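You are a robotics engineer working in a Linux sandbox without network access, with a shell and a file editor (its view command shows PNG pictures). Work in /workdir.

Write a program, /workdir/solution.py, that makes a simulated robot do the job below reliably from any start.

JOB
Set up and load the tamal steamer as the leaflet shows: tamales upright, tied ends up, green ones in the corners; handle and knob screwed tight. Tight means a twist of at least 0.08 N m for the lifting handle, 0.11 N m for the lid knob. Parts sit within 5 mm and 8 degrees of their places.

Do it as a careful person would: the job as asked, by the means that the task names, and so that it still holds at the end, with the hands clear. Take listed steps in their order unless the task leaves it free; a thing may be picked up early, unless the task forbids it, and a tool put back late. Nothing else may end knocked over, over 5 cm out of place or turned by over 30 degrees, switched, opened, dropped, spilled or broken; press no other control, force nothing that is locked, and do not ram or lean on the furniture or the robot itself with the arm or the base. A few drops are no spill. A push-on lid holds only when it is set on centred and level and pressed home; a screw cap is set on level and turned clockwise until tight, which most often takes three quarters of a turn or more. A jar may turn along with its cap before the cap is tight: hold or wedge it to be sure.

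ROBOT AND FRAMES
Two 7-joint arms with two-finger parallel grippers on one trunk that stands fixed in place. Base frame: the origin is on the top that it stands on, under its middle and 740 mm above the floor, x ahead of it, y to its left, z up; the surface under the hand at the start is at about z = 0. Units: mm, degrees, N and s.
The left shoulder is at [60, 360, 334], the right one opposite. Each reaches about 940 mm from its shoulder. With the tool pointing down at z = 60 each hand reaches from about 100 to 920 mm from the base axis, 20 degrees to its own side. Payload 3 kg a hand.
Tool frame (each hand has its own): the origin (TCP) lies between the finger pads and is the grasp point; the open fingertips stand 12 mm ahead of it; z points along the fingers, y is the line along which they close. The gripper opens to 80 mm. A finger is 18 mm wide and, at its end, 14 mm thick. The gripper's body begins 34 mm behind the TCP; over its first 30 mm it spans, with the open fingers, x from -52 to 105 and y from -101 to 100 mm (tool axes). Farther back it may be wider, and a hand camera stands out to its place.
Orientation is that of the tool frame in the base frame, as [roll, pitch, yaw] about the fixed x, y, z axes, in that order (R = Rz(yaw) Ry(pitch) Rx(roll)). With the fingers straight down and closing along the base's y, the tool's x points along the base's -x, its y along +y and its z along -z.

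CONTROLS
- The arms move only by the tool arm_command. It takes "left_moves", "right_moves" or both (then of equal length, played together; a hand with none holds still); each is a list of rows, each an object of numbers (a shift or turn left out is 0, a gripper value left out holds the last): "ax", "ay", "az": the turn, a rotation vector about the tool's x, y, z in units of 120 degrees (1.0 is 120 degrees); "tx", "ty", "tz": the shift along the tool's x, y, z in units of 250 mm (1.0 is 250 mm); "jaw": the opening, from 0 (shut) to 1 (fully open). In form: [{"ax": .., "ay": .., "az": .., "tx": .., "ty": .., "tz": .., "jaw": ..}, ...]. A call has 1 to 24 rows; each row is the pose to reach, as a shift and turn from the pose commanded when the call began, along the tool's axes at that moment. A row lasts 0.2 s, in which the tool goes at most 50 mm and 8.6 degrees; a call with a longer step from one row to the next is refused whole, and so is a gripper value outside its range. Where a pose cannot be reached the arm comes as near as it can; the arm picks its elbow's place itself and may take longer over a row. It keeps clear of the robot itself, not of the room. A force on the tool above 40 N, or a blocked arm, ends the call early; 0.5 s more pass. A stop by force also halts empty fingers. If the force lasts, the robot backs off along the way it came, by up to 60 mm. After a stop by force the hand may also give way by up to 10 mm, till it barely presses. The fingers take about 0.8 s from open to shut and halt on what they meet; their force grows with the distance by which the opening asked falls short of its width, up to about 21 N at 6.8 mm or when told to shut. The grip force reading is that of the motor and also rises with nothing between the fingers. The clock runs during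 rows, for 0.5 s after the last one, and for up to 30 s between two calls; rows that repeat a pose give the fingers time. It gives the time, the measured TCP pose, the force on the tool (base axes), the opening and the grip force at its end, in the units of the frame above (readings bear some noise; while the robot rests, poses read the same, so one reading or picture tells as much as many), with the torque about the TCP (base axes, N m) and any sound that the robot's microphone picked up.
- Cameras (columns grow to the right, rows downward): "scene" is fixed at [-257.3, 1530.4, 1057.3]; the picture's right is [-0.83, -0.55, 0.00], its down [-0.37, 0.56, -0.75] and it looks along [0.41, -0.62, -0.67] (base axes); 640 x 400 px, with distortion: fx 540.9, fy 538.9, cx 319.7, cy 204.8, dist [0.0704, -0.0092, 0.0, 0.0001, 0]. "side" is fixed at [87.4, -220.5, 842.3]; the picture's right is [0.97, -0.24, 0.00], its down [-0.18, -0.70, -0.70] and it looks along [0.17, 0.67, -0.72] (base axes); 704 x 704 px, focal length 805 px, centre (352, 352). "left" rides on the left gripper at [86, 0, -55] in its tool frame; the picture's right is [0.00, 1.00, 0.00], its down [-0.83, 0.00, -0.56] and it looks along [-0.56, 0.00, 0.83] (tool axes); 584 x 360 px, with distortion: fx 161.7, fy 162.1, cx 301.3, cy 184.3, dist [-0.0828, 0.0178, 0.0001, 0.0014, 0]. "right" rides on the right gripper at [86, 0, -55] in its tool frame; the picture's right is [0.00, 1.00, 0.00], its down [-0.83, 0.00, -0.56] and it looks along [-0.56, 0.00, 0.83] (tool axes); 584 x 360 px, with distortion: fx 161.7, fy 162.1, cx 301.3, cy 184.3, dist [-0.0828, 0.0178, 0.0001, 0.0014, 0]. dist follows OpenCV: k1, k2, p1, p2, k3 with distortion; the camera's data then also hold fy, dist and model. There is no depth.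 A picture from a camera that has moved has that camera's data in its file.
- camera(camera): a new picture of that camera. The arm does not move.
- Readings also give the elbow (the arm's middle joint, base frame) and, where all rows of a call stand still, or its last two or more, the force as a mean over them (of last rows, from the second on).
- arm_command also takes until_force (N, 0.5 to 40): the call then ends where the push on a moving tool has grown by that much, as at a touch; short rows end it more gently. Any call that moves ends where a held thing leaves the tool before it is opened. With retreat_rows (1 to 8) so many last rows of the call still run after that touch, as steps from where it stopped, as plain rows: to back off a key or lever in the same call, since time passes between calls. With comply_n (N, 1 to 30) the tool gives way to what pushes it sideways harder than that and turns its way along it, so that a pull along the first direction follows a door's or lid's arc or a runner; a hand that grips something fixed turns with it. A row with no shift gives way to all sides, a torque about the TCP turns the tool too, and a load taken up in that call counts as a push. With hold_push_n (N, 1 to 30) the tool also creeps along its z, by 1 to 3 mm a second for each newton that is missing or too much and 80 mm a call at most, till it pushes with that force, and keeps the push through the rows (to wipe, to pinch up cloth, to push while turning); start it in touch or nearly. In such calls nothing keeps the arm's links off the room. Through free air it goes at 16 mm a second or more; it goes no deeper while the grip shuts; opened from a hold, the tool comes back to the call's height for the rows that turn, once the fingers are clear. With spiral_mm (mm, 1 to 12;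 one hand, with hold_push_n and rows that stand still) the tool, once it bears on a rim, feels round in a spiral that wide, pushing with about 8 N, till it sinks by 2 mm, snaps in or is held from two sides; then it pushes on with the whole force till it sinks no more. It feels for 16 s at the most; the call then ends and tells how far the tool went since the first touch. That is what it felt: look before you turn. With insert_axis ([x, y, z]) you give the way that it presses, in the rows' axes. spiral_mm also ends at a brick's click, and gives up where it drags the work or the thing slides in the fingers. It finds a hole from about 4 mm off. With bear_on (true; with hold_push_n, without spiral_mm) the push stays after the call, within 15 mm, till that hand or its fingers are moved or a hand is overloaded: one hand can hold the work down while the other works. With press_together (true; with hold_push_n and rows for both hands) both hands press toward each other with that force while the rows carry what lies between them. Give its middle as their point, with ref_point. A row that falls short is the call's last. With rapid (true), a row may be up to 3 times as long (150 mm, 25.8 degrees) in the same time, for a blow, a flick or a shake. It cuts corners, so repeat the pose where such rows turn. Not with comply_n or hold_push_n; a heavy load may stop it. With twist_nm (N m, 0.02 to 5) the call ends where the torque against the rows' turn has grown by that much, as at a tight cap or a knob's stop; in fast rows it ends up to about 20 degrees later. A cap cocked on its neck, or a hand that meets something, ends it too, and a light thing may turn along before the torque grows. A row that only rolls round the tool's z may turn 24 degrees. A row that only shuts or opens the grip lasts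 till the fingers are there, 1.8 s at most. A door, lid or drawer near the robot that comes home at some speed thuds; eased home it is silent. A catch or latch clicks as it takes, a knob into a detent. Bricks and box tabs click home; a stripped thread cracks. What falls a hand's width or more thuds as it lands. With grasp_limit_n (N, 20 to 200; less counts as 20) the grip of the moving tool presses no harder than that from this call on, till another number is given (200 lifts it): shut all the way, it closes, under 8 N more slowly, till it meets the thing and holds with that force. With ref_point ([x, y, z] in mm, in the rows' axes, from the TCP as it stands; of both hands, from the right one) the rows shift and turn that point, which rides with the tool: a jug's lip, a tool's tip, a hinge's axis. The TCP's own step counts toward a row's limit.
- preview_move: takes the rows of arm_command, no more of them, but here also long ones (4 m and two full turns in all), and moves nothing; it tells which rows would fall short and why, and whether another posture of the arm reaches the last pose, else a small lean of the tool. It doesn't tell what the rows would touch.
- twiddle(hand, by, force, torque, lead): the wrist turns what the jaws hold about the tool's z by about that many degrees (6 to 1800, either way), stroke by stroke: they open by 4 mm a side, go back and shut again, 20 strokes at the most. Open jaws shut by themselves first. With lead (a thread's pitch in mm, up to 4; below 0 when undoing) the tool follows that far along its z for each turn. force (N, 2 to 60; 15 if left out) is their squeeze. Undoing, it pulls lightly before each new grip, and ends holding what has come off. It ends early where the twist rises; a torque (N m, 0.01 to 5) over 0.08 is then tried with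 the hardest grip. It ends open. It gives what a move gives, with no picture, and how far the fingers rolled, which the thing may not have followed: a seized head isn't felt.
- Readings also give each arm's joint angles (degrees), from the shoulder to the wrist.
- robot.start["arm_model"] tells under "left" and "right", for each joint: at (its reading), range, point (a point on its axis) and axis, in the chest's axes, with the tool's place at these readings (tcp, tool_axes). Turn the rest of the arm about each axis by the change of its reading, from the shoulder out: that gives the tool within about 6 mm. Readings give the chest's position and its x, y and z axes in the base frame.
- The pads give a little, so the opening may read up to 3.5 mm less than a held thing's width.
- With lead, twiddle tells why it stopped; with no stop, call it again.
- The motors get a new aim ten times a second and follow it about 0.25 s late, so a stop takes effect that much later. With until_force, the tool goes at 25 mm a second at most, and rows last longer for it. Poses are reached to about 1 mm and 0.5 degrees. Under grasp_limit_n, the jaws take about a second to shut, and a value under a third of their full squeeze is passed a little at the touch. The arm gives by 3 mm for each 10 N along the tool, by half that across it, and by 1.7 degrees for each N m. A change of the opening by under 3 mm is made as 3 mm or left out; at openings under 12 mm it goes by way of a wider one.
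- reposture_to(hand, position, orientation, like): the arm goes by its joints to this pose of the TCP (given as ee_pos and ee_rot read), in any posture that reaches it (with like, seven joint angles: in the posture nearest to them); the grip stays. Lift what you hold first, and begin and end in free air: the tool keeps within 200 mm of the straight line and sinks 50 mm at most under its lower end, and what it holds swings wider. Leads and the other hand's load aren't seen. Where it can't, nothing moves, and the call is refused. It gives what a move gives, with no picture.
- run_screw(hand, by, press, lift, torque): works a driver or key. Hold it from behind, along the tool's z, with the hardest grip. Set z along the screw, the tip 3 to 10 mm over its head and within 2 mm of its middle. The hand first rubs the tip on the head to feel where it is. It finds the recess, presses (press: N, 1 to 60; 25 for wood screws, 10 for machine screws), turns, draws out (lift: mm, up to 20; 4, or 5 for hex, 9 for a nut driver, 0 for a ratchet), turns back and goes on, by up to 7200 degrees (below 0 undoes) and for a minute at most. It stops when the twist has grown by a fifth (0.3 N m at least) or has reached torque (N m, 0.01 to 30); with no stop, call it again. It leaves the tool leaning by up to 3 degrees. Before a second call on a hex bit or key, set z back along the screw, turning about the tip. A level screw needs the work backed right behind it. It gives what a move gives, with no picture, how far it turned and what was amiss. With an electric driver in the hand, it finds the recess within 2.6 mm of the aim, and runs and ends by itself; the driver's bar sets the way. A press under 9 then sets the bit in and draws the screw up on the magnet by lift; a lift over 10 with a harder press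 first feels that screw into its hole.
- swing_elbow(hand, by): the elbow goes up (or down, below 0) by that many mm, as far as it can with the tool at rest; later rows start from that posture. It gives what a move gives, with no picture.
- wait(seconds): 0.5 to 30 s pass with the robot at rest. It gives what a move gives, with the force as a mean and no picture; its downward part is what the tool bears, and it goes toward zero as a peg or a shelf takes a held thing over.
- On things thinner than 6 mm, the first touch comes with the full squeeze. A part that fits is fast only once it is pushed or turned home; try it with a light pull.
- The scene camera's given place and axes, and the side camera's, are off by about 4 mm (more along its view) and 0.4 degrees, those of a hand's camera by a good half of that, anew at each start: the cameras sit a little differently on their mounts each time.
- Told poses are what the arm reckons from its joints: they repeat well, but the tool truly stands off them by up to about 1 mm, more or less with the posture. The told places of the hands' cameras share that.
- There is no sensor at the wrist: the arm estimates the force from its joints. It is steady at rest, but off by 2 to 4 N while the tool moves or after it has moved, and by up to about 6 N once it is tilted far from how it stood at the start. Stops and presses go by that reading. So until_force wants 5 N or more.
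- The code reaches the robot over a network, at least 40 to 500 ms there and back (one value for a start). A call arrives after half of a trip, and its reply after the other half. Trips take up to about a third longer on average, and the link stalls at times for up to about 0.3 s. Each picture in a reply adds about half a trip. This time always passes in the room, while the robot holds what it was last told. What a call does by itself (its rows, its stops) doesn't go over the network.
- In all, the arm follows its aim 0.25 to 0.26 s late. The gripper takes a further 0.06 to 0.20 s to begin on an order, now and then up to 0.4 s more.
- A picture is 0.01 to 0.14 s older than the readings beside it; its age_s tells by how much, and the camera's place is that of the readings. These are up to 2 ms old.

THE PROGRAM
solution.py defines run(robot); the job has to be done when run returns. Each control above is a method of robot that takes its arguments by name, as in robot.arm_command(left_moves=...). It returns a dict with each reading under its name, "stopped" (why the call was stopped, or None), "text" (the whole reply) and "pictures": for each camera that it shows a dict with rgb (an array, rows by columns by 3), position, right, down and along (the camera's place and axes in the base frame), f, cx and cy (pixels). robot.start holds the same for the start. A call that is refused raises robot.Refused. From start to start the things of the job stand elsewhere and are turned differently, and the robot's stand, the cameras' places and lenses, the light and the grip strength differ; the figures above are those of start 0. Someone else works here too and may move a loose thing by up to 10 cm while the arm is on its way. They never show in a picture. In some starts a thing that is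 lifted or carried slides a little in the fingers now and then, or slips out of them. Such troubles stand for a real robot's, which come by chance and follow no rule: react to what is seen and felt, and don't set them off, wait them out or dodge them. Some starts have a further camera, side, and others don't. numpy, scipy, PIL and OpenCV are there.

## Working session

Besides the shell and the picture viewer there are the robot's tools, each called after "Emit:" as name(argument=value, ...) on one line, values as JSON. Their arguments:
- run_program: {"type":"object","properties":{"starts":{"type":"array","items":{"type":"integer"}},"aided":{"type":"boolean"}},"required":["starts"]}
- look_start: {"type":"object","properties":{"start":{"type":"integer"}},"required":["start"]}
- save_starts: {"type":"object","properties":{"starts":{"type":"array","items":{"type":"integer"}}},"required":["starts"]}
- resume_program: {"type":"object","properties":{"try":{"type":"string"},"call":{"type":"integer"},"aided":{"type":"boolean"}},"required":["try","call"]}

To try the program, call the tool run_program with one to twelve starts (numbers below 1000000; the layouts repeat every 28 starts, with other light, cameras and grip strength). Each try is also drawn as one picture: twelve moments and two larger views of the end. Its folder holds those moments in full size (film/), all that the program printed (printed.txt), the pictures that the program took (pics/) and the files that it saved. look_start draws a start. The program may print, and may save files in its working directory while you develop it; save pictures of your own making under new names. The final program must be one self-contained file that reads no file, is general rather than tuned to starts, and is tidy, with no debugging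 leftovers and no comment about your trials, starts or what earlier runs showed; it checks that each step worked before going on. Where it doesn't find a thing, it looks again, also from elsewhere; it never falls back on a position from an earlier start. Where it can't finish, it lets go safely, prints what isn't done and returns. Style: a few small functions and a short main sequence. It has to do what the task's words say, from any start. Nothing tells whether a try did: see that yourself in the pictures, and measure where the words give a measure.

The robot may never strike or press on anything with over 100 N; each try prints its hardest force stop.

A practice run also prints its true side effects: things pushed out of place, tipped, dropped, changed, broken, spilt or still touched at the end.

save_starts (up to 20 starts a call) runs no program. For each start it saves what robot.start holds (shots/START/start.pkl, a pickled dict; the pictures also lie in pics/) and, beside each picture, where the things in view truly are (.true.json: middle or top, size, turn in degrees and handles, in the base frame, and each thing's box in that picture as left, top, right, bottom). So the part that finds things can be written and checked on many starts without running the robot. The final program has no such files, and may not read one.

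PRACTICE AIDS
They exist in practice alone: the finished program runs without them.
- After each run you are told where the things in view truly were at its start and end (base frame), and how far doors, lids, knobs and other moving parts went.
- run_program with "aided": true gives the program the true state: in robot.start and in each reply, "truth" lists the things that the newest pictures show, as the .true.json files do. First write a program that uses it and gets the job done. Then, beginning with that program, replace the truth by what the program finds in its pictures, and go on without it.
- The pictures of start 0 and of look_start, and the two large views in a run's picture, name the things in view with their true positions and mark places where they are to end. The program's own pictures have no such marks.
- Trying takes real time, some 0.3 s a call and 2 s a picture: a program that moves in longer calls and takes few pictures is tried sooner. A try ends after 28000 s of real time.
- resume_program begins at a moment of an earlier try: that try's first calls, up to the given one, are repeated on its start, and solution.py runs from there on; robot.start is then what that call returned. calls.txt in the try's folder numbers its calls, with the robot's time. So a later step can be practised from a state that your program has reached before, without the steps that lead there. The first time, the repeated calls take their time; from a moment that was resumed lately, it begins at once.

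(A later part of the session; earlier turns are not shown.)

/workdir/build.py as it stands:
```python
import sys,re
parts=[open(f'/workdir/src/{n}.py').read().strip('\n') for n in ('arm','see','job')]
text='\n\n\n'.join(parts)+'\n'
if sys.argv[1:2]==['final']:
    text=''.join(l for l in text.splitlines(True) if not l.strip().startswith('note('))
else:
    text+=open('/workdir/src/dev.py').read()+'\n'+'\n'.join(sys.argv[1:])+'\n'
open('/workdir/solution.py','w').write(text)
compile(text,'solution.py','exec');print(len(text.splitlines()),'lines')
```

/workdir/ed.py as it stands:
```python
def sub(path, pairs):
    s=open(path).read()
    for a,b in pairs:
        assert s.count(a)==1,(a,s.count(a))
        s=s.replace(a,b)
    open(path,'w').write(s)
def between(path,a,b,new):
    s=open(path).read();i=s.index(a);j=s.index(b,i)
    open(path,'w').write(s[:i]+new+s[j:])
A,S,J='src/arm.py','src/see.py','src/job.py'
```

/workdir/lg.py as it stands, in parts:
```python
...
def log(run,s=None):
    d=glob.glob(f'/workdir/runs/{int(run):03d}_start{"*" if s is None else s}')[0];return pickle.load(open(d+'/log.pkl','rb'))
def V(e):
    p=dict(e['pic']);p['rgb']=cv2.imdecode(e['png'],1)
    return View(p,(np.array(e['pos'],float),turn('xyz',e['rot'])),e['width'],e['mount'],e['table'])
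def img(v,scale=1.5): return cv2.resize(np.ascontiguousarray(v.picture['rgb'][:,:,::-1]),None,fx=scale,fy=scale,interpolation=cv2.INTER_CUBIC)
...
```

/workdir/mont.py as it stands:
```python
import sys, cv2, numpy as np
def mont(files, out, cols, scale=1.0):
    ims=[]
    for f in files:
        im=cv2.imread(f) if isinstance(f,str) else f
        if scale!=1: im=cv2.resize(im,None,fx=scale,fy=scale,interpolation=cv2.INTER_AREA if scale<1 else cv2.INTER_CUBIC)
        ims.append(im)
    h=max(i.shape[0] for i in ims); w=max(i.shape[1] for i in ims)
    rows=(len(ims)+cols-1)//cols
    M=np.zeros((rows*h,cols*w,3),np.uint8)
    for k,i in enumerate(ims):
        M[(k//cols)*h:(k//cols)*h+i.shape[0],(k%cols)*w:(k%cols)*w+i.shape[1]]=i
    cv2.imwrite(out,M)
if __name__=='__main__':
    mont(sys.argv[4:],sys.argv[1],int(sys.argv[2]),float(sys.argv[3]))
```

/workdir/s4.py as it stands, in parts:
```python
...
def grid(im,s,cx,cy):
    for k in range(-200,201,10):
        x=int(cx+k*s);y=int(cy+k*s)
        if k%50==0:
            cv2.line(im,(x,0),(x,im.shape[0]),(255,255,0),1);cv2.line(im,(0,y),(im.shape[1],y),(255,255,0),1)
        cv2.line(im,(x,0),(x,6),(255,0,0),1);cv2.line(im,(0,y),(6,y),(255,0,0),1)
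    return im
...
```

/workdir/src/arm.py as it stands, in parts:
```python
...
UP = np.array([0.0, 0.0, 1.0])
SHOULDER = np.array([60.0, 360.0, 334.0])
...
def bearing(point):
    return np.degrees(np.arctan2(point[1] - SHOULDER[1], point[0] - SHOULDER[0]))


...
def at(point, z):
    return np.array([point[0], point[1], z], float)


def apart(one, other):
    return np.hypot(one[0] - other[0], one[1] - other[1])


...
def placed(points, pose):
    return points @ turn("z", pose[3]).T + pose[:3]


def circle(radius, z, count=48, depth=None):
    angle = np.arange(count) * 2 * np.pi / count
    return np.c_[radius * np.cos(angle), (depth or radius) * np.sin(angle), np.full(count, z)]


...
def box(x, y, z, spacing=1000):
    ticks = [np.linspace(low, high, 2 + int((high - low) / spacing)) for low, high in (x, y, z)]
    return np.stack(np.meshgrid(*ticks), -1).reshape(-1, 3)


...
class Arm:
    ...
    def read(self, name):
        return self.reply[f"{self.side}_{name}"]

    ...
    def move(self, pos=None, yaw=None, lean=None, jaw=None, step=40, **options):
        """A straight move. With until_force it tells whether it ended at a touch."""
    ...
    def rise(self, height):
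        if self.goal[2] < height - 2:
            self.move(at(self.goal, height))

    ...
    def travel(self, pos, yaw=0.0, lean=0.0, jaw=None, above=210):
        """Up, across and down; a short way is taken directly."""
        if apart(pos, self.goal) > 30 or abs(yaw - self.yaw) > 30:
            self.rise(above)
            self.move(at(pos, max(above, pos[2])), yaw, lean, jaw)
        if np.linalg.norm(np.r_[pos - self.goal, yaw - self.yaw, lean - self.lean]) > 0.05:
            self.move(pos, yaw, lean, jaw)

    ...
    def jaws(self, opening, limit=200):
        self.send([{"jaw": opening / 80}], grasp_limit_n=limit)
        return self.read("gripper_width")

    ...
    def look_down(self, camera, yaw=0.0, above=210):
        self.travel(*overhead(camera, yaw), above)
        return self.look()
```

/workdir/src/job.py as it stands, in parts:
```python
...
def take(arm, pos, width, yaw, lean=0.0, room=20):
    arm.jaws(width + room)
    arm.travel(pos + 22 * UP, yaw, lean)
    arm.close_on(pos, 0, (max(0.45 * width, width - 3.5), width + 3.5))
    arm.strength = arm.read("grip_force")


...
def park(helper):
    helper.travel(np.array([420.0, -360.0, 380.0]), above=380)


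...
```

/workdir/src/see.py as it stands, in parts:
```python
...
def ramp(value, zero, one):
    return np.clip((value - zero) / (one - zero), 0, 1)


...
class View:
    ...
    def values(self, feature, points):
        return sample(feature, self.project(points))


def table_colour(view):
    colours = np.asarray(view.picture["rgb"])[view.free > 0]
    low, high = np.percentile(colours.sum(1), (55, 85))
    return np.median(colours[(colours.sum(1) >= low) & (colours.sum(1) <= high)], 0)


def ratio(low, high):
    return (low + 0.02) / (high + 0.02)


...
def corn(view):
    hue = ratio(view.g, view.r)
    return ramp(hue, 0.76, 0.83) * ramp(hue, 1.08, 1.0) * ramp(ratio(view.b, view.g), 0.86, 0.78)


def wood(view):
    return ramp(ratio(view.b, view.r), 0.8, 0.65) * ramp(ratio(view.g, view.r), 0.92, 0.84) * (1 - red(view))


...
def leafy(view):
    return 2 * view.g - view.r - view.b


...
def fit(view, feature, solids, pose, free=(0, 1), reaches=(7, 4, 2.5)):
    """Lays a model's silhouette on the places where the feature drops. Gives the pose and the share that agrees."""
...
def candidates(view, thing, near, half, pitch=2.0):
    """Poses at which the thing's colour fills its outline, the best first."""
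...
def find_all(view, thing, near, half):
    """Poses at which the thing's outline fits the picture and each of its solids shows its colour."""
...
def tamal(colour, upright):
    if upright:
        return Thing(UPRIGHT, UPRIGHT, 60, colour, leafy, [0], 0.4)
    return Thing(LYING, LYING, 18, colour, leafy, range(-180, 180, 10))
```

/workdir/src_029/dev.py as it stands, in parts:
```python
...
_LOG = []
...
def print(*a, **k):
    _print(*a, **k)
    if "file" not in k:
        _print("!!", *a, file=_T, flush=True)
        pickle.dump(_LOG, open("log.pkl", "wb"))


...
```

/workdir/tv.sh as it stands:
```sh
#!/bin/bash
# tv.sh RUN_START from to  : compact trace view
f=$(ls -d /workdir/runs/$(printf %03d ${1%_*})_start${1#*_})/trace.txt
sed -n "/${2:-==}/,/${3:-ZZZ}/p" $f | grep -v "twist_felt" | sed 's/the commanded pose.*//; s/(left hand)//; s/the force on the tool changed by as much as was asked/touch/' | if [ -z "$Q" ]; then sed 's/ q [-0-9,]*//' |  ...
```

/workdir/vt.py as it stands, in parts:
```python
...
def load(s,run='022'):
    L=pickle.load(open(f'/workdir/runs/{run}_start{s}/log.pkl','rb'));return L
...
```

```bash
cd /workdir && Q=1 ./tv.sh 40_1 "== the lid" "ZZZ" | cut -c1-175 | head -52
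```

```text
== the lid {}
857 l travel<look_down n24 330.5,758.5,306.4 y-90 l34 F 0.5,0.0,-0.8 T -0.12 w 80.1 0.0 q -31,-19,-23,149,-56,32,-100
   look 76
860 l travel<close_in n13 515.2,949.7,209.9 y0 l-0 F 0.3,-0.3,-1.9 T -0.04 w 60.0 0.0 q -39,44,-19,73,15,65,-59
862 l travel<close_in n3 513.3,949.7,124.7 y0 l-0 F -1.2,0.0,0.5 T 0.11 w 60.0 0.1 q -40,50,-17,75,16,57,-60
   look 77
   # close [514.58, 949.34, 0.0, 0.0]
863 l jaws<take n1 514.3,949.8,124.5 y0 l-0 F -0.1,0.3,1.1 T 0.1 w 25.0 0.2 q -40,50,-17,75,16,57,-60
864 l travel<take n1 515.3,948.6,93.7 y0 l-0 F -0.2,1.3,-1.0 T 0.14 w 25.0 0.0 q -40,53,-17,74,17,54,-60
865 l lower<close_on n5 514.6,949.1,71.2 y0 l-0 F -0.3,0.0,-0.6 T 0.23 w 25.0 0.0 q -41,56,-16,74,17,53,-61
866 l jaws<close_on n1 514.6,949.1,71.1 y0 l-0 F 0.5,0.8,-0.1 T 0.1 w 5.3 25.7 q -41,55,-16,74,17,52,-60
868 l travel<seat n4 514.8,948.7,208.9 y0 l0 F -1.4,-1.1,-3.3 T 0.08 w 5.3 26.1 q -40,44,-18,73,14,65,-59
871 l travel<seat n11 336.6,555.8,209.5 y0 l-0 F -0.4,0.4,-4.8 T -0.05 w 5.3 25.9 q -22,-26,-15,165,-10,41,-28
875 l lower<seat n17 337.8,555.5,161.5 y0 l-0 F -0.8,-0.6,-3.6 T 0.01 w 5.3 25.8 q -21,-17,-16,167,-10,30,-28 stopped in row 17 : touch; 
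876 l lower<seat n1 337.8,555.6,161.5 y0 l-0 F -0.5,-0.6,-3.2 T -0.05 w 5.3 25.8 q -21,-17,-16,167,-10,30,-28 stopped in row 1 : touch; 
877 l jaws<release n1 337.8,555.6,161.5 y0 l-0 F -0.5,-0.7,-0.4 T -0.02 w 21.2 0.1 q -21,-17,-16,167,-10,30,-28
878 l travel<look_down n2 337.2,555.5,210.0 y0 l-0 F -0.2,0.6,-2.0 T -0.2 w 21.2 0.0 q -22,-26,-15,165,-10,41,-28
882 l travel<look_down n13 338.6,611.7,235.6 y90 l34 F -2.4,1.5,-2.1 T 0.29 w 79.4 0.1 q -33,-6,-18,139,19,75,29
   look 78
   # pot [338.58, 554.37, 0.0, -1.51]
   # lid [338.31, 556.12, 90.0, 0.0]
== the knob {}
885 l travel<look_down n12 331.5,680.0,245.7 y-0 l34 F -0.6,-1.4,-1.2 T -0.17 w 79.4 0.1 q -27,0,-13,131,-22,77,-30
   look 79
888 l travel<close_in n13 167.8,705.5,210.1 y90 l-0 F 0.3,-0.7,-0.9 T -0.03 w 70.4 0.1 q -51,-22,-23,161,-14,41,27
890 l travel<close_in n4 167.6,705.9,75.2 y90 l-0 F -0.6,0.4,-0.8 T 0.01 w 70.4 0.0 q -45,6,-24,162,13,12,8
   look 80
   # close [167.98, 705.83, 0.0, 0.0]
891 l jaws<take n1 167.8,705.8,75.2 y90 l-0 F -0.5,0.4,-0.6 T 0.02 w 52.4 0.0 q -45,6,-25,162,12,12,8
891 l travel<take n1 168.0,706.0,46.1 y90 l-0 F -0.6,1.1,-1.0 T 0.06 w 52.4 0.0 q -51,13,-15,160,26,8,-2
893 l lower<close_on n5 167.6,705.4,24.2 y90 l-0 F -0.8,0.4,0.1 T 0.11 w 52.4 0.0 q -58,18,-7,158,32,4,-6
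895 l jaws<close_on n1 167.6,705.3,23.9 y90 l-0 F -0.9,0.3,0.1 T 0.09 w 32.5 26.0 q -58,18,-7,158,32,4,-6
896 l travel<seat n5 168.1,705.2,209.9 y90 l-0 F -2.0,0.8,-0.7 T 0.09 w 32.5 25.4 q -47,-23,-28,161,-16,41,29
898 l travel<seat n6 338.8,556.2,209.3 y125 l-0 F -1.7,0.7,-1.8 T -0.09 w 32.5 26.0 q -36,-25,1,165,0,40,90
899 l travel<seat n1 338.9,556.6,190.6 y125 l-0 F -1.5,0.5,-1.6 T -0.01 w 32.5 26.3 q -36,-22,1,165,1,36,90
901 l lower<seat n10 338.6,556.3,180.5 y125 l-0 F -2.2,0.3,-0.4 T 0.14 w 32.5 25.8 q -36,-20,1,166,1,34,90 stopped in row 7 : touch; 
902 l lower<seat n5 338.5,556.2,180.2 y125 l-0 F -2.0,0.8,-0.6 T 0.12 w 32.5 25.2 q -36,-20,1,166,1,34,90 stopped in row 3 : touch; 
903 l seat<start_knob n1 338.2,556.2,191.1 y125 l-0 F -1.5,-0.4,0.0 T 0.09 w 32.5 26.0 q -36,-22,1,166,1,37,90
904 l travel<seat n1 337.5,557.8,191.2 y125 l-0 F -1.6,-0.6,-0.7 T 0.09 w 32.5 25.6 q -36,-22,1,165,0,37,89
906 l lower<seat n10 337.7,557.7,180.7 y125 l-0 F -1.2,0.5,-0.4 T 0.09 w 32.5 26.4 q -36,-20,1,166,0,34,89 stopped in row 7 : touch; 
907 l lower<seat n5 337.5,557.4,180.5 y125 l0 F -0.3,0.7,-1.1 T -0.05 w 32.5 25.8 q -36,-20,1,166,1,34,89 stopped in row 3 : touch; 
908 l seat<start_knob n1 337.6,557.4,191.0 y125 l-0 F 0.1,1.1,-2.0 T 0.12 w 32.5 26.0 q -36,-22,1,166,1,37,89
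908 l travel<seat n1 339.7,554.8,190.4 y125 l-0 F 0.1,0.5,-2.0 T 0.16 w 32.5 26.1 q -36,-22,1,166,1,36,90
911 l lower<seat n10 339.1,555.9,180.6 y125 l-0 F -0.5,-0.4,-1.1 T 0.0 w 32.5 25.9 q -36,-20,1,166,1,34,90 stopped in row 8 : touch; 
912 l lower<seat n5 338.8,554.1,175.0 y125 l0 F 0.0,0.0,0.0 T 0.05 w 32.5 26.2 q -36,-19,1,166,1,33,90 stopped in row 5 : touch; 
913 l travel<stroke n1 338.8,554.1,175.0 y125 l0 F 0.1,-0.5,-0.3 T 0.01 w 42.3 0.0 q -36,-19,1,166,1,33,90
915 l jaws<stroke n1 339.3,554.3,175.1 y125 l-0 F -0.3,-0.9,-0.8 T 0.15 w 32.5 25.9 q -36,-19,2,166,0,33,90
919 l stroke<start_knob n15 339.5,554.8,174.4 y-100 l0 F -5.6,-4.0,14.8 T -0.02 w 32.5 25.9 q 0,-23,-40,165,-26,36,-116
920 l stroke<start_knob n1 339.5,554.8,174.4 y-100 l0 F -3.1,-1.9,6.3 T -0.01 w 32.5 26.2 q 0,-23,-40,165,-26,36,-116
921 l jaws<release n1 339.4,554.8,174.3 y-100 l0 F -1.1,-0.8,0.0 T -0.01 w 42.3 0.1 q 0,-23,-40,165,-26,36,-116
   # stroke None 0.0 [339.4, 554.8, 174.3] -99.8
926 l stroke<start_knob n24 338.9,554.1,173.6 y80 l-0 F -2.1,-0.3,-1.0 T -0.02 w 42.3 0.0 q -30,-19,-6,166,-4,33,48
```

```bash
cd /workdir && ./tv.sh 40_2 "== a corn" "ZZZ" | awk '/== a corn/{n++} n>=3' | grep -vE "^   look|jaws<release" | cut -c1-150 | head -75
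```

```text
== a corn tamal {'colour': 'corn', 'cell': array([ 2.93915232e-15, -4.80000000e+01]), 'axis': -90}
   # tamales 2
   # next [238.56, 325.41, 14.0, -0.31] (np.float64(-0.31137071894693236), 30)
   # close [237.92, 326.39, 14.0, -0.27]
824 l lower<close_on n5 279.0,326.2,30.7 y-1 l30 F -2.7,0.2,0.0 T 0.08 w 38.1 0.1
826 l jaws<close_on n1 279.3,326.4,31.0 y-0 l30 F -3.6,-0.2,-0.9 T 0.03 w 21.1 20.2
828 l stand_up<upright_tamal n6 278.7,326.2,118.6 y-0 l30 F -2.2,-0.1,-3.8 T -0.07 w 21.1 20.4
830 l stand_up<upright_tamal n7 499.0,155.5,118.0 y-0 l30 F -3.4,-0.4,-1.5 T 0.02 w 21.1 20.7
832 l stand_up<upright_tamal n8 499.1,154.7,117.9 y0 l-30 F -0.3,0.5,2.5 T 0.0 w 21.1 20.6
836 l stand_up<upright_tamal n4 499.7,155.7,118.6 y0 l-56 F 2.4,-1.3,0.2 T 0.06 w 21.1 20.7
   # plumb -60.0 -56.0
837 l stand_up<upright_tamal n1 499.2,155.1,100.2 y0 l-56 F 0.0,-0.4,2.1 T 0.17 w 21.1 20.5
839 l lower<stand_up n6 498.9,155.6,92.6 y0 l-56 F -0.1,-0.2,2.1 T 0.12 w 21.1 20.2 stopped in row 6 : touch; 
840 l lower<stand_up n3 498.9,155.3,92.6 y-0 l-56 F 1.3,0.6,2.8 T 0.04 w 21.1 20.2 stopped in row 3 : touch; 
842 l stand_up<upright_tamal n2 498.3,155.1,139.8 y-0 l-56 F -1.1,-1.2,1.8 T 0.07 w 41.1 0.1
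   # standing
   # tamales 1 [496.57, 154.96, 0.0, 0.0]
   # next [496.57, 154.96, 0.0, 0.0] True
   # standing
   # tamales 1 [497.13, 155.14, 0.0, 0.0]
   # next [497.13, 155.14, 0.0, 0.0] True
   # standing
   # tamales 1 [497.0, 156.78, 0.0, 0.0]
   # next [497.0, 156.78, 0.0, 0.0] True
   # standing
   # tamales 1 [497.09, 156.97, 0.0, 0.0]
   # next [497.09, 156.97, 0.0, 0.0] True
   # standing
!! Trouble with a corn tamal: no tamal could be stood up.
870 l recover n3 497.1,157.0,235.2 y0 l30 F -2.2,-1.2,-1.4 T -0.13 w 70.0 0.0
875 l straighten_elbow<inspect n3 303.0,625.0,269.8 y90 l34 F -1.1,0.3,-0.1 T 0.01 w 79.9 0.0
   # pot [303.96, 570.02, 0.0, -3.71]
   # tuft 0.0
   # tamales 1 [496.61, 156.6, 0.0, 0.0]
   # next [496.61, 156.6, 0.0, 0.0] True
   # standing [495.71, 155.94, 0.0, 0.0]
890 l lower<close_on n5 495.7,156.0,89.8 y0 l30 F -1.8,-1.4,1.7 T 0.09 w 38.1 0.1
891 l jaws<close_on n1 495.7,156.0,89.8 y0 l30 F -2.0,-1.5,1.9 T 0.09 w 21.8 17.7
893 l load_tamal n4 495.5,156.0,150.0 y0 l30 F -1.6,-1.6,-2.2 T -0.11 w 21.8 17.6
895 l load_tamal n7 383.9,397.0,149.1 y0 l30 F -2.0,-1.9,-3.1 T -0.09 w 21.8 17.3
905 l lower<seat n23 301.3,522.0,116.0 y87 l30 F -1.8,-0.2,1.0 T 0.24 w 21.8 17.6
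   # pot [303.92, 570.19, 0.0, -3.73]
   # tuft 0.9900000095367432
== a corn tamal {'colour': 'corn', 'cell': array([48.,  0.]), 'axis': 0}
   # tamales 1
   # next [233.38, 400.31, 14.0, 5.5] None
!! Trouble with a corn tamal: the arm fell short of a pose.
   # pot [303.88, 569.94, 0.0, -3.75]
   # tuft 0.0
   # tamales 1
   # next [233.79, 400.36, 14.0, 5.35] None
!! Trouble with a corn tamal: the arm fell short of a pose.
   # pot [303.65, 569.65, 0.0, -3.7]
   # tuft 0.0
   # tamales 1
   # next [234.32, 400.25, 14.0, 5.56] None
!! Trouble with a corn tamal: the arm fell short of a pose.
   # pot [303.63, 569.98, 0.0, -3.69]
   # tuft 0.0
   # tamales 1
   # next [234.43, 400.11, 14.0, 6.06] None
!! Trouble with a corn tamal: the arm fell short of a pose.
   # pot [303.76, 569.81, 0.0, -3.73]
   # tuft 0.009999999776482582
!! Not done: a corn tamal, the lid, the knob, tightening the knob
```

```bash
cd /workdir && Q=1 ./tv.sh 40_1 "== the knob" "ZZZ" | cut -c1-200 | sed -n '33,52p'; echo; Q=1 ./tv.sh 40_2 "cell.: array(.48" "ZZZ" | cut -c1-200 | sed -n '2,14p'; python3 lg.py 40_1 81; python3 - <<'E'
from lg import *
L=log(40,2)
ks=[k for k,e in enumerate(L) if e['tag']=='upright_tamal'];print(ks)
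ims=[img(V(L[k]),1) for k in (ks[0],ks[-6],ks[-5],ks[-1])]
for k in ks:
    v=V(L[k]);c=green if 'green' in L[k]['step'] else corn
    t=[t for t in L[k]['truth'] if 'tamal' in t['name'] and t['centre'][0]>450 and t['centre'][1]<250][0]
    th=tamal(c,True);o=[]
    for g in candidates(v,th,at(t['centre'],0),40):
        p,a=fit(v,leafy(v),th.solids,g);o.append((p[:2].round(1).tolist(),round(a,2),[round(float(v.values(c(v), placed((s + s.mean(0)) / 2, p)).mean()),2) for s in th.solids]))
    print(k,t['centre'],t['yaw'],t['tilt'],o,find_all(v,tamal(c,False),at(t['centre'],0),80))
mont(ims,'v/b.png',2)
E
```

```text
929 l travel<look_down n1 338.2,553.8,209.8 y125 l-0 F -0.2,0.0,-1.5 T 0.1 w 42.3 0.1 q -37,-26,3,165,2,41,89
931 l travel<look_down n7 338.4,609.0,235.9 y90 l34 F -1.3,-0.9,-3.1 T 0.07 w 80.1 0.0 q -28,-7,-23,140,19,74,29
   look 81
   # pot [340.35, 553.55, 0.0, -0.91]
   # knob None
934 l travel<look_down n12 330.6,680.1,245.9 y-0 l34 F -1.5,-1.0,0.1 T -0.03 w 80.1 0.1 q -22,0,-18,131,-22,77,-30
   look 82
937 l travel<look_down n11 370.1,280.3,285.8 y0 l34 F -0.9,-0.5,-1.6 T -0.08 w 80.1 0.0 q 2,-15,8,140,7,88,7
   look 83
941 l travel<close_in n13 432.1,559.1,208.9 y90 l0 F -2.2,0.2,-1.5 T -0.13 w 70.0 0.0 q -27,-10,-1,150,0,40,62
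942 l travel<close_in n4 433.4,559.5,156.5 y90 l-0 F 0.1,1.0,0.3 T 0.04 w 70.0 0.1 q -27,-2,-2,152,0,31,62 stops so far: 1, the hardest at 40 N stopped in row 3 : the force on the tool passe
!! Trouble with the knob: the hand met something on its way.
944 l jaws<release n1 433.0,559.5,156.1 y90 l-0 F -0.6,0.9,-0.4 T 0.02 w 80.1 0.0 q -27,-2,-2,152,0,31,62 stops so far: 1, the hardest at 40 N
945 l recover n2 432.3,559.0,234.8 y90 l-0 F -1.2,-2.1,-3.7 T 0.13 w 80.1 0.1 q -26,-13,-2,149,-1,44,62 stops so far: 1, the hardest at 40 N
947 l travel<look_down n5 340.2,609.1,235.3 y90 l34 F -1.7,-0.4,-2.5 T -0.02 w 80.1 0.0 q -31,-6,-20,140,19,74,29 stops so far: 1, the hardest at 40 N
   look 84
   # pot None
   # knob None
950 l travel<look_down n12 330.7,680.0,244.9 y0 l34 F -2.1,-0.9,-0.3 T 0.11 w 80.1 0.1 q -25,0,-15,131,-22,77,-30 stops so far: 1, the hardest at 40 N
   look 85

911 l travel<look_down n1 304.0,625.2,210.6 y90 l34 F 0.3,-0.2,0.2 T 0.06 w 79.6 0.1 q -37,-5,-20,142,18,72,24
914 l travel<look_down n12 519.7,260.2,266.8 y0 l34 F -3.1,-0.2,-3.1 T 0.06 w 79.6 0.1 q -2,12,12,112,4,90,10
   look 105
   # tamales 1
   # next [233.38, 400.31, 14.0, 5.5] None
920 l travel<rake n15 300.5,800.0,300.4 y-0 l-0 F 0.8,-0.8,-0.4 T -0.12 w 79.6 0.0 q -30,-7,-30,130,-4,56,-58
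925 r travel<rake n24 316.7,188.5,322.6 y175 l21 F -1.1,-2.8,-0.2 T 0.15 w 4.1 0.0 q 58,8,12,112,-26,58,-91
929 r travel<rake n11 274.9,415.5,299.8 y-112 l29 F -3.1,-2.2,0.4 T -0.01 w 4.1 0.1 q 35,53,60,78,-63,50,-143
930 r travel<park n3 275.6,415.3,380.1 y-112 l29 F -1.3,-0.7,-1.6 T 0.05 w 4.1 0.1 q 35,49,63,73,-58,57,-148
936 r travel<park n24 377.2,-132.3,380.3 y73 l8 F 0.1,-0.2,-0.1 T -0.1 w 4.1 0.1 q -10,-35,40,136,16,78,-53
938 r travel<park n10 420.5,-359.8,380.5 y-0 l-0 F -1.1,-0.1,0.6 T -0.06 w 4.1 0.2 q -34,-41,28,144,19,74,-18
!! Trouble with a corn tamal: the arm fell short of a pose.
940 l jaws<release n1 300.5,800.0,300.3 y-0 l-0 F 0.4,-0.2,-0.4 T -0.09 w 79.6 0.0 q -30,-7,-30,130,-4,56,-58
[35, 40, 45, 50, 55, 60, 62, 64, 70, 76, 78, 80, 82, 84, 87, 92, 94, 96, 98, 100, 103]
35 [502.0, 155.0, 49.0] -90.0 0 [([502.1, 155.6], np.float64(0.93), [1.0, 1.0])] []
40 [495.0, 160.0, 49.0] -90.0 0 [([495.7, 160.3], np.float64(0.88), [1.0, 1.0])] []
45 [495.0, 156.0, 49.0] -90.0 0 [([494.6, 155.8], np.float64(0.88), [1.0, 1.0])] []
50 [495.0, 156.0, 49.0] -90.0 0 [([494.8, 155.3], np.float64(0.91), [1.0, 1.0])] []
55 [496.0, 156.0, 49.0] -90.0 0 [] []
60 [493.0, 156.0, 49.0] -90.0 0 [] []
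62 [493.0, 156.0, 49.0] -90.0 0 [] []
64 [493.0, 156.0, 49.0] -90.0 0 [] []
70 [492.0, 156.0, 49.0] -90.0 0 [([492.4, 156.2], np.float64(0.53), [0.87, 0.96])] [array([562.53, 159.08,   0.  ,  -8.35])]
76 [495.0, 156.0, 49.0] -90.0 0 [] []
78 [495.0, 156.0, 49.0] -90.0 0 [] []
80 [495.0, 156.0, 49.0] -90.0 0 [] []
82 [495.0, 156.0, 49.0] -90.0 0 [] []
84 [495.0, 156.0, 49.0] -90.0 0 [] []
87 [495.0, 156.0, 49.0] -90.0 0 [([495.1, 156.1], np.float64(0.57), [0.79, 0.86])] []
92 [496.0, 156.0, 49.0] -90.0 0 [] []
94 [496.0, 156.0, 49.0] -90.0 0 [] []
96 [496.0, 156.0, 49.0] -90.0 0 [] []
98 [496.0, 156.0, 49.0] -90.0 0 [] []
100 [496.0, 156.0, 49.0] -90.0 0 [] []
103 [496.0, 156.0, 49.0] -90.0 0 [([495.7, 155.9], np.float64(0.73), [0.82, 0.85])] []
```

View /workdir/v/a.png

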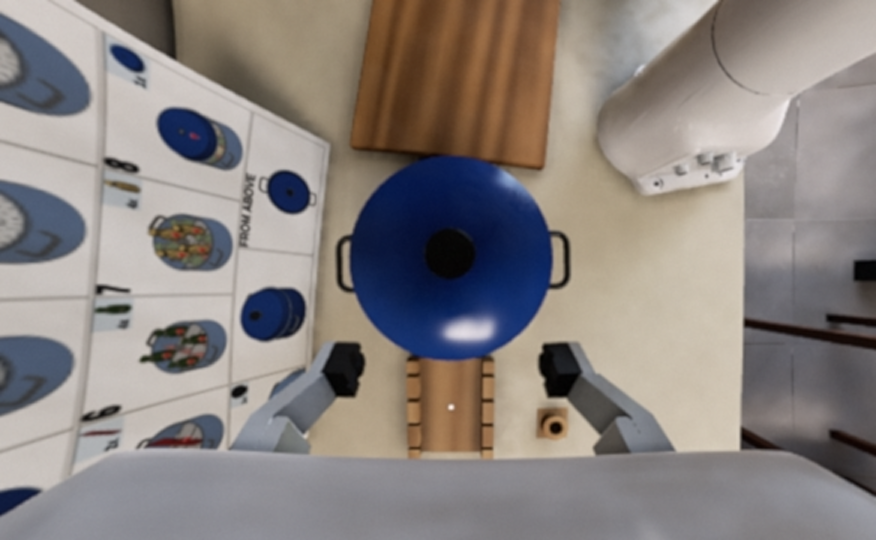

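View /workdir/v/b.png

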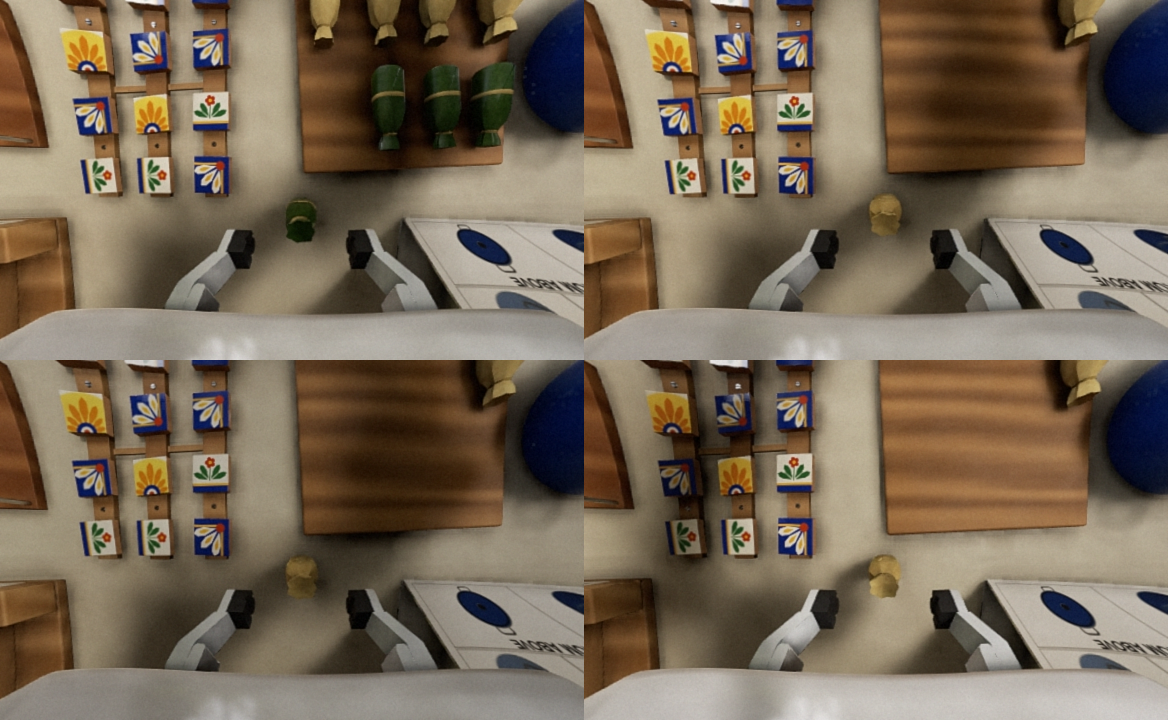

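```bash
cd /workdir && cat > s11.py <<'E'
from lg import *
import glob,os
def px(v,pts):
    ok=v.values(v.free,pts)[:,0]>0.99
    return np.stack([v.values(c,pts)[:,0][ok] for c in (v.r,v.g,v.b)],1)
def st(P):
    if len(P)<5: return '-'
    gr=ratio(P[:,1],P[:,0]);bg=ratio(P[:,2],P[:,1]);br=ratio(P[:,2],P[:,0])
    return 'gr %.2f %.2f %.2f bg %.2f %.2f %.2f'%(*np.percentile(gr,(5,50,95)),*np.percentile(bg,(5,50,95)))
import matplotlib;matplotlib.use('Agg');import matplotlib.pyplot as plt
R=[d for d in sorted(glob.glob('runs/029*')+glob.glob('runs/040*')+glob.glob('runs/039*')+glob.glob('runs/026*3'))]
fig,ax=plt.subplots(4,4,figsize=(14,12));ax=ax.ravel();n=0
for d in R:
    L=pickle.load(open(d+'/log.pkl','rb'));S={k:[] for k in ('up','ly','board','table')}
    for e in L:
        if not e['truth']: continue
        v=V(e)
        if (e['table']==180).all(): e=dict(e,table=table_colour(v));v=V(e)
        if not(100<e['pos'][1]<420): continue
        for t in e['truth']:
            c=np.array(t['centre'])
            if 'corn' in t['name'] and c[1]<420:
                if t['tilt']<10 and c[2]<55: S['up'].append(px(v,c+box((-7,7),(-7,7),(-20,30),3)))
                elif c[2]<35: S['ly'].append(px(v,placed(box((-35,15),(-9,9),(5,5),3),np.r_[c,t['yaw']+90])))
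            if 'board' in t['name']:
                pts=placed(box((-125,125),(-125,125),(7,7),8),np.r_[c,t['yaw']])
                for u in e['truth']:
                    if 'tamal' in u['name'] and 'board' not in u['name']: pts=pts[apart(pts.T,u['centre'])>(75 if 'pot' not in u['name'] else 190)]
                if len(pts): S['board'].append(px(v,pts))
        S['table'].append(px(v,box((480,540),(20,70),(0,0),8)+[30,0,0]))
    S={k:np.vstack(x) if x else np.zeros((0,3)) for k,x in S.items()}
    if len(S['ly'])==0: continue
    print(d[5:],*[k+' '+st(P) for k,P in S.items()],sep=' | ')
    for k,col in (('table','gray'),('board','brown'),('ly','gold'),('up','green')):
        P=S[k];P=P[np.random.permutation(len(P))[:1500]]
        ax[n].scatter(ratio(P[:,1],P[:,0]),ratio(P[:,2],P[:,1]),s=1,c=col)
    ax[n].set_xlim(.5,1.15);ax[n].set_ylim(.3,1.15);ax[n].set_title(d[5:]);ax[n].grid();n+=1
plt.tight_layout();plt.savefig('v/a.png',dpi=80)
E
python3 s11.py 2>&1 | cut -c1-260
```

```text
Traceback (most recent call last):
  File "/workdir/s11.py", line 10, in <module>
    import matplotlib;matplotlib.use('Agg');import matplotlib.pyplot as plt
    ^^^^^^^^^^^^^^^^^
ModuleNotFoundError: No module named 'matplotlib'
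```

```bash
cd /workdir && python3 - <<'E'
s=open('s11.py').read()
s=s.replace("import matplotlib;matplotlib.use('Agg');import matplotlib.pyplot as plt\n","")
s=s.replace("fig,ax=plt.subplots(4,4,figsize=(14,12));ax=ax.ravel();n=0","ims=[]")
i=s.index("    for k,col in")
s=s[:i]+'''    im=np.full((280,280,3),255,np.uint8)
    f=lambda a,b:(int((a-.5)*400),int((1.1-b)*400))
    for t in np.arange(.4,1.2,.1): cv2.line(im,f(t,0),f(t,2),(220,)*3);cv2.line(im,f(0,t),f(2,t),(220,)*3)
    for k,col in (('table',(128,128,128)),('board',(20,60,140)),('ly',(0,190,230)),('up',(0,160,0))):
        P=S[k];P=P[np.random.permutation(len(P))[:2500]]
        for a,b in zip(ratio(P[:,1],P[:,0]),ratio(P[:,2],P[:,1])): cv2.circle(im,f(a,b),0,col,-1)
    cv2.putText(im,d[5:],(5,15),0,.5,(0,0,0));ims.append(im)
mont(ims,'v/a.png',4)
'''
open('s11.py','w').write(s)
E
python3 s11.py 2>&1 | cut -c1-230
```

```text
026_start3 | up gr 0.84 0.86 0.89 bg 0.60 0.63 0.67 | ly gr 0.85 0.89 0.92 bg 0.62 0.67 0.71 | board - | table gr 0.93 0.94 0.96 bg 0.87 0.90 0.92
029_start0 | up gr 0.87 0.92 0.95 bg 0.63 0.69 0.74 | ly gr 0.83 0.90 0.95 bg 0.57 0.67 0.77 | board - | table gr 0.91 0.98 1.47 bg 0.37 0.95 0.97
029_start6 | up gr 0.83 0.86 0.89 bg 0.59 0.63 0.67 | ly gr 0.82 0.93 0.94 bg 0.58 0.72 0.76 | board - | table gr 0.89 0.91 0.93 bg 0.81 0.85 0.89
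029_start7 | up - | ly gr 0.86 0.90 0.93 bg 0.63 0.69 0.73 | board - | table gr 0.91 0.94 1.44 bg 0.36 0.89 0.90
039_start40 | up - | ly gr 0.90 0.96 1.00 bg 0.68 0.77 0.85 | board - | table gr 0.98 0.99 1.00 bg 0.96 0.98 0.99
039_start41 | up - | ly gr 0.91 0.95 0.98 bg 0.70 0.80 0.86 | board - | table gr 0.98 0.99 1.00 bg 0.96 0.97 0.98
039_start42 | up - | ly gr 0.92 0.98 1.00 bg 0.71 0.81 0.88 | board - | table gr 0.98 1.01 1.02 bg 0.97 1.02 1.05
039_start43 | up - | ly gr 0.91 0.98 1.02 bg 0.70 0.80 0.90 | board - | table gr 0.98 0.99 1.00 bg 0.99 1.00 1.01
039_start44 | up - | ly gr 0.90 1.01 1.09 bg 0.67 0.80 0.89 | board - | table gr 0.97 1.02 1.10 bg 0.91 0.98 1.07
039_start45 | up - | ly gr 0.92 1.04 1.14 bg 0.71 0.81 0.90 | board - | table gr 0.98 0.99 1.02 bg 0.96 0.97 1.05
039_start46 | up - | ly gr 0.95 0.99 1.02 bg 0.75 0.86 0.92 | board - | table gr 0.94 0.98 0.99 bg 0.93 0.96 0.99
039_start47 | up - | ly gr 0.92 0.98 1.03 bg 0.71 0.81 0.87 | board - | table gr 0.96 0.99 1.04 bg 0.94 0.98 1.08
040_start1 | up gr 0.82 0.87 0.89 bg 0.55 0.65 0.68 | ly gr 0.87 0.90 0.93 bg 0.65 0.69 0.72 | board - | table gr 0.91 0.93 0.95 bg 0.83 0.89 0.90
040_start10 | up - | ly gr 0.89 0.93 0.95 bg 0.65 0.70 0.73 | board - | table gr 0.94 0.96 0.98 bg 0.88 0.90 0.92
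040_start2 | up gr 0.78 0.82 0.85 bg 0.49 0.57 0.61 | ly gr 0.81 0.87 0.91 bg 0.55 0.64 0.68 | board - | table gr 0.88 0.91 0.93 bg 0.78 0.85 0.88
```

View /workdir/v/a.png

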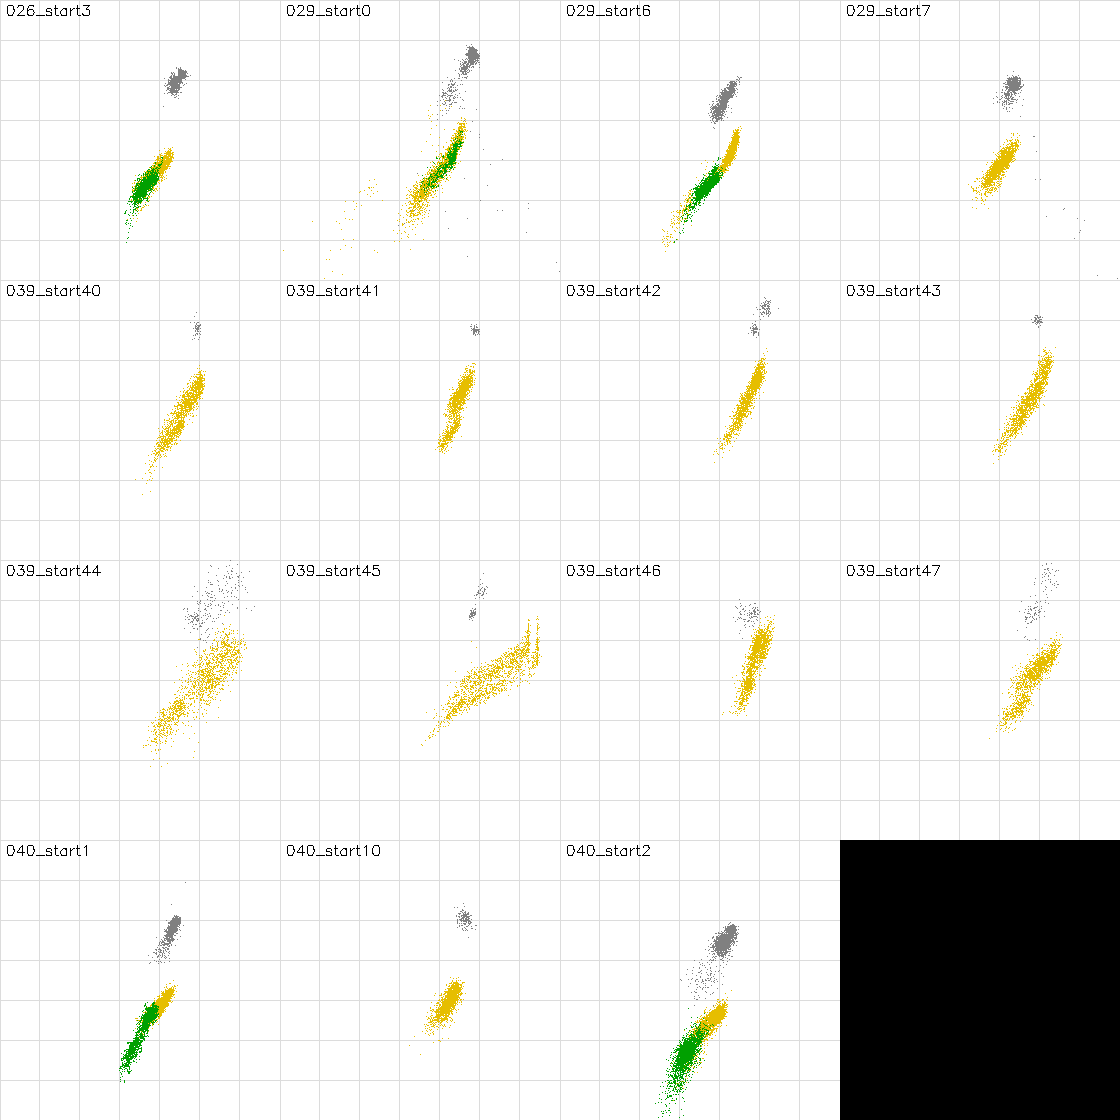

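```bash
cd /workdir && cat > s12.py <<'E'
from lg import *
import glob,os
def corn2(view):
    hue = ratio(view.g, view.r)
    yellow = cv2.blur(hue - ratio(view.b, view.g), (3, 3))
    return ramp(yellow - np.percentile(yellow[view.free > 0], 60), 0.07, 0.12) * ramp(hue, 0.68, 0.75) * ramp(hue, 1.2, 1.1)
ims=[]
for run,s,k in [(40,2,92),(40,2,105),(39,44,0),(39,45,0),(39,46,0),(39,46,1),(29,6,None),(40,1,None)]:
    L=log(run,s)
    if k is None: k=[k for k,e in enumerate(L) if e['tag']=='close_in' and 'corn' in e['step']][1]
    e=L[k];v=V(e)
    if (e['table']==180).all(): e=dict(e,table=table_colour(V(L[0])));v=V(e)
    f=lambda m:cv2.cvtColor(np.uint8(255*m*v.free),cv2.COLOR_GRAY2BGR)
    ims+=[cv2.resize(i[:300,90:500],None,fx=.7,fy=.7,interpolation=cv2.INTER_AREA) for i in (img(v,1),f(corn2(v)))]
mont(ims,'v/a.png',4)
E
python3 s12.py
```

```text
(no output)
```

View /workdir/v/a.png

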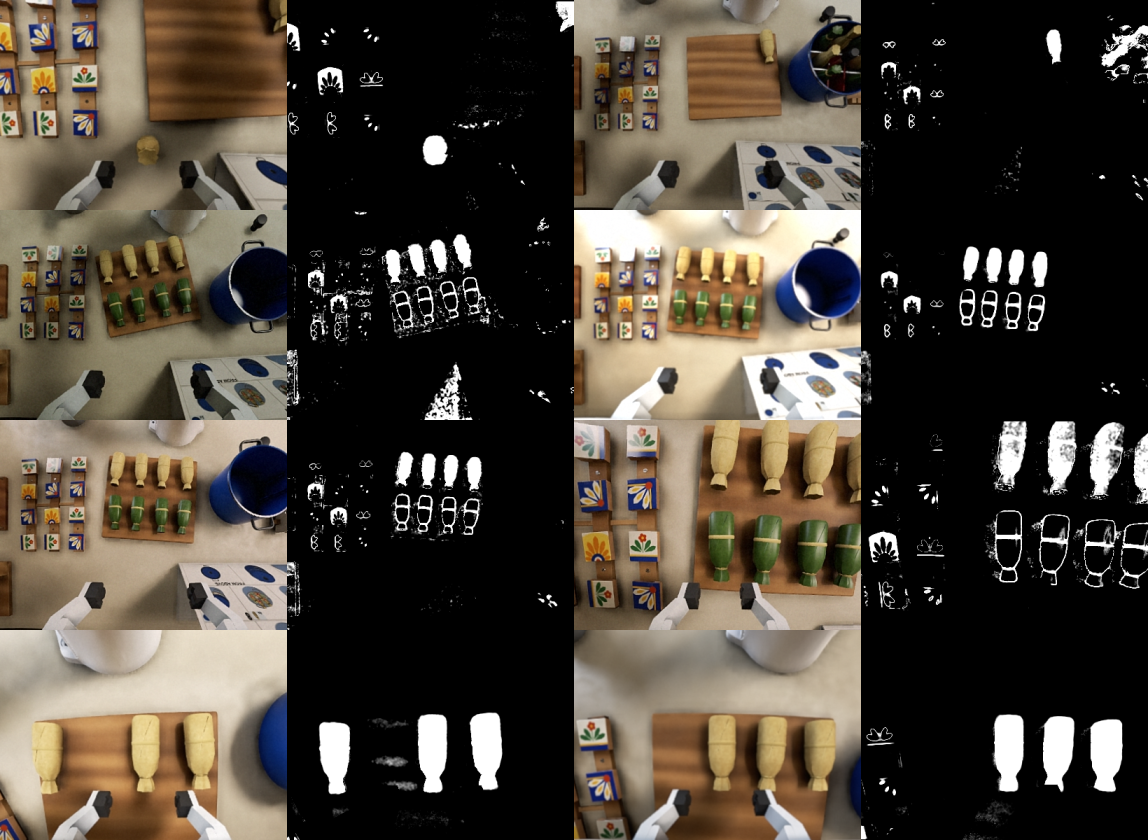

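```bash
cd /workdir && python3 - <<'E'
from ed import *
between(S,'def corn(view):','def wood(','''def corn(view):
    hue = ratio(view.g, view.r)
    yellow = cv2.blur(hue - ratio(view.b, view.g), (3, 3))
    return ramp(yellow - np.percentile(yellow[view.free > 0], 60), 0.06, 0.11) * ramp(hue, 0.68, 0.75) * ramp(hue, 1.2, 1.1)


''')
E
cat > exp/e12.py <<'E'
def _run(robot):
    arm = Arm(robot, "left"); park(Arm(robot, "right"))
    rng = np.random.default_rng(int(abs(robot.start["left_ee_pos"][0]) * 10 + abs(robot.start["pictures"]["scene"]["position"][0]) * 100))
    f = open('out.txt', 'w')
    arm.table = table_colour(arm.look_down((330, 800, 400), -90))
    T = _LOG[-1]['truth']
    arm.look_down((290, 680, 340), 0); T = T + _LOG[-1]['truth']
    def drop(name, pos, width, yaw, lean=0):
        arm.travel(pos + 60 * UP, yaw, lean, jaw=width + 10, above=150)
        try:
            take(arm, pos, width, yaw, lean, room=10)
            h = rng.uniform(45, 100)
            arm.move(pos + h * UP)
        except Trouble as t:
            print(name, t, file=f); h = -1
        arm.jaws(width + 8); robot.wait(seconds=1)
        arm.rise(200)
        arm.look_down((pos[0], pos[1], 290), 0)
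        print(name, round(h), [(t['centre'], t['yaw'], t['tilt']) for t in _LOG[-1]['truth'] if name in t['name']], file=f, flush=True)
    H = [t for t in T if 'handle' in t['name']][0]
    drop('handle', at(H['centre'], 68), 23.3, 90)
    K = [t for t in T if 'knob' in t['name']]
    if K and apart(K[0]['centre'], SHOULDER) > 300: drop('knob', at(K[0]['centre'], 24), 32.5, 90)
    elif K: drop('knob', at(K[0]['centre'], 24), 32.5, bearing(K[0]['centre']) + 20, 25)
    D = sorted({tuple(t['centre']) for t in T if 'divider' in t['name']}, key=lambda c: c[1])
    for c, n in ((D[3], 'red'), (D[1], 'silver')) if rng.random() < 0.5 else ((D[0], 'silver'), (D[2], 'red')):
        drop(n, at(c, 66) + [36, 0, 0], 2.6, 0)
E
python3 build.py "$(cat exp/e12.py)"
```

```text
1083 lines
```

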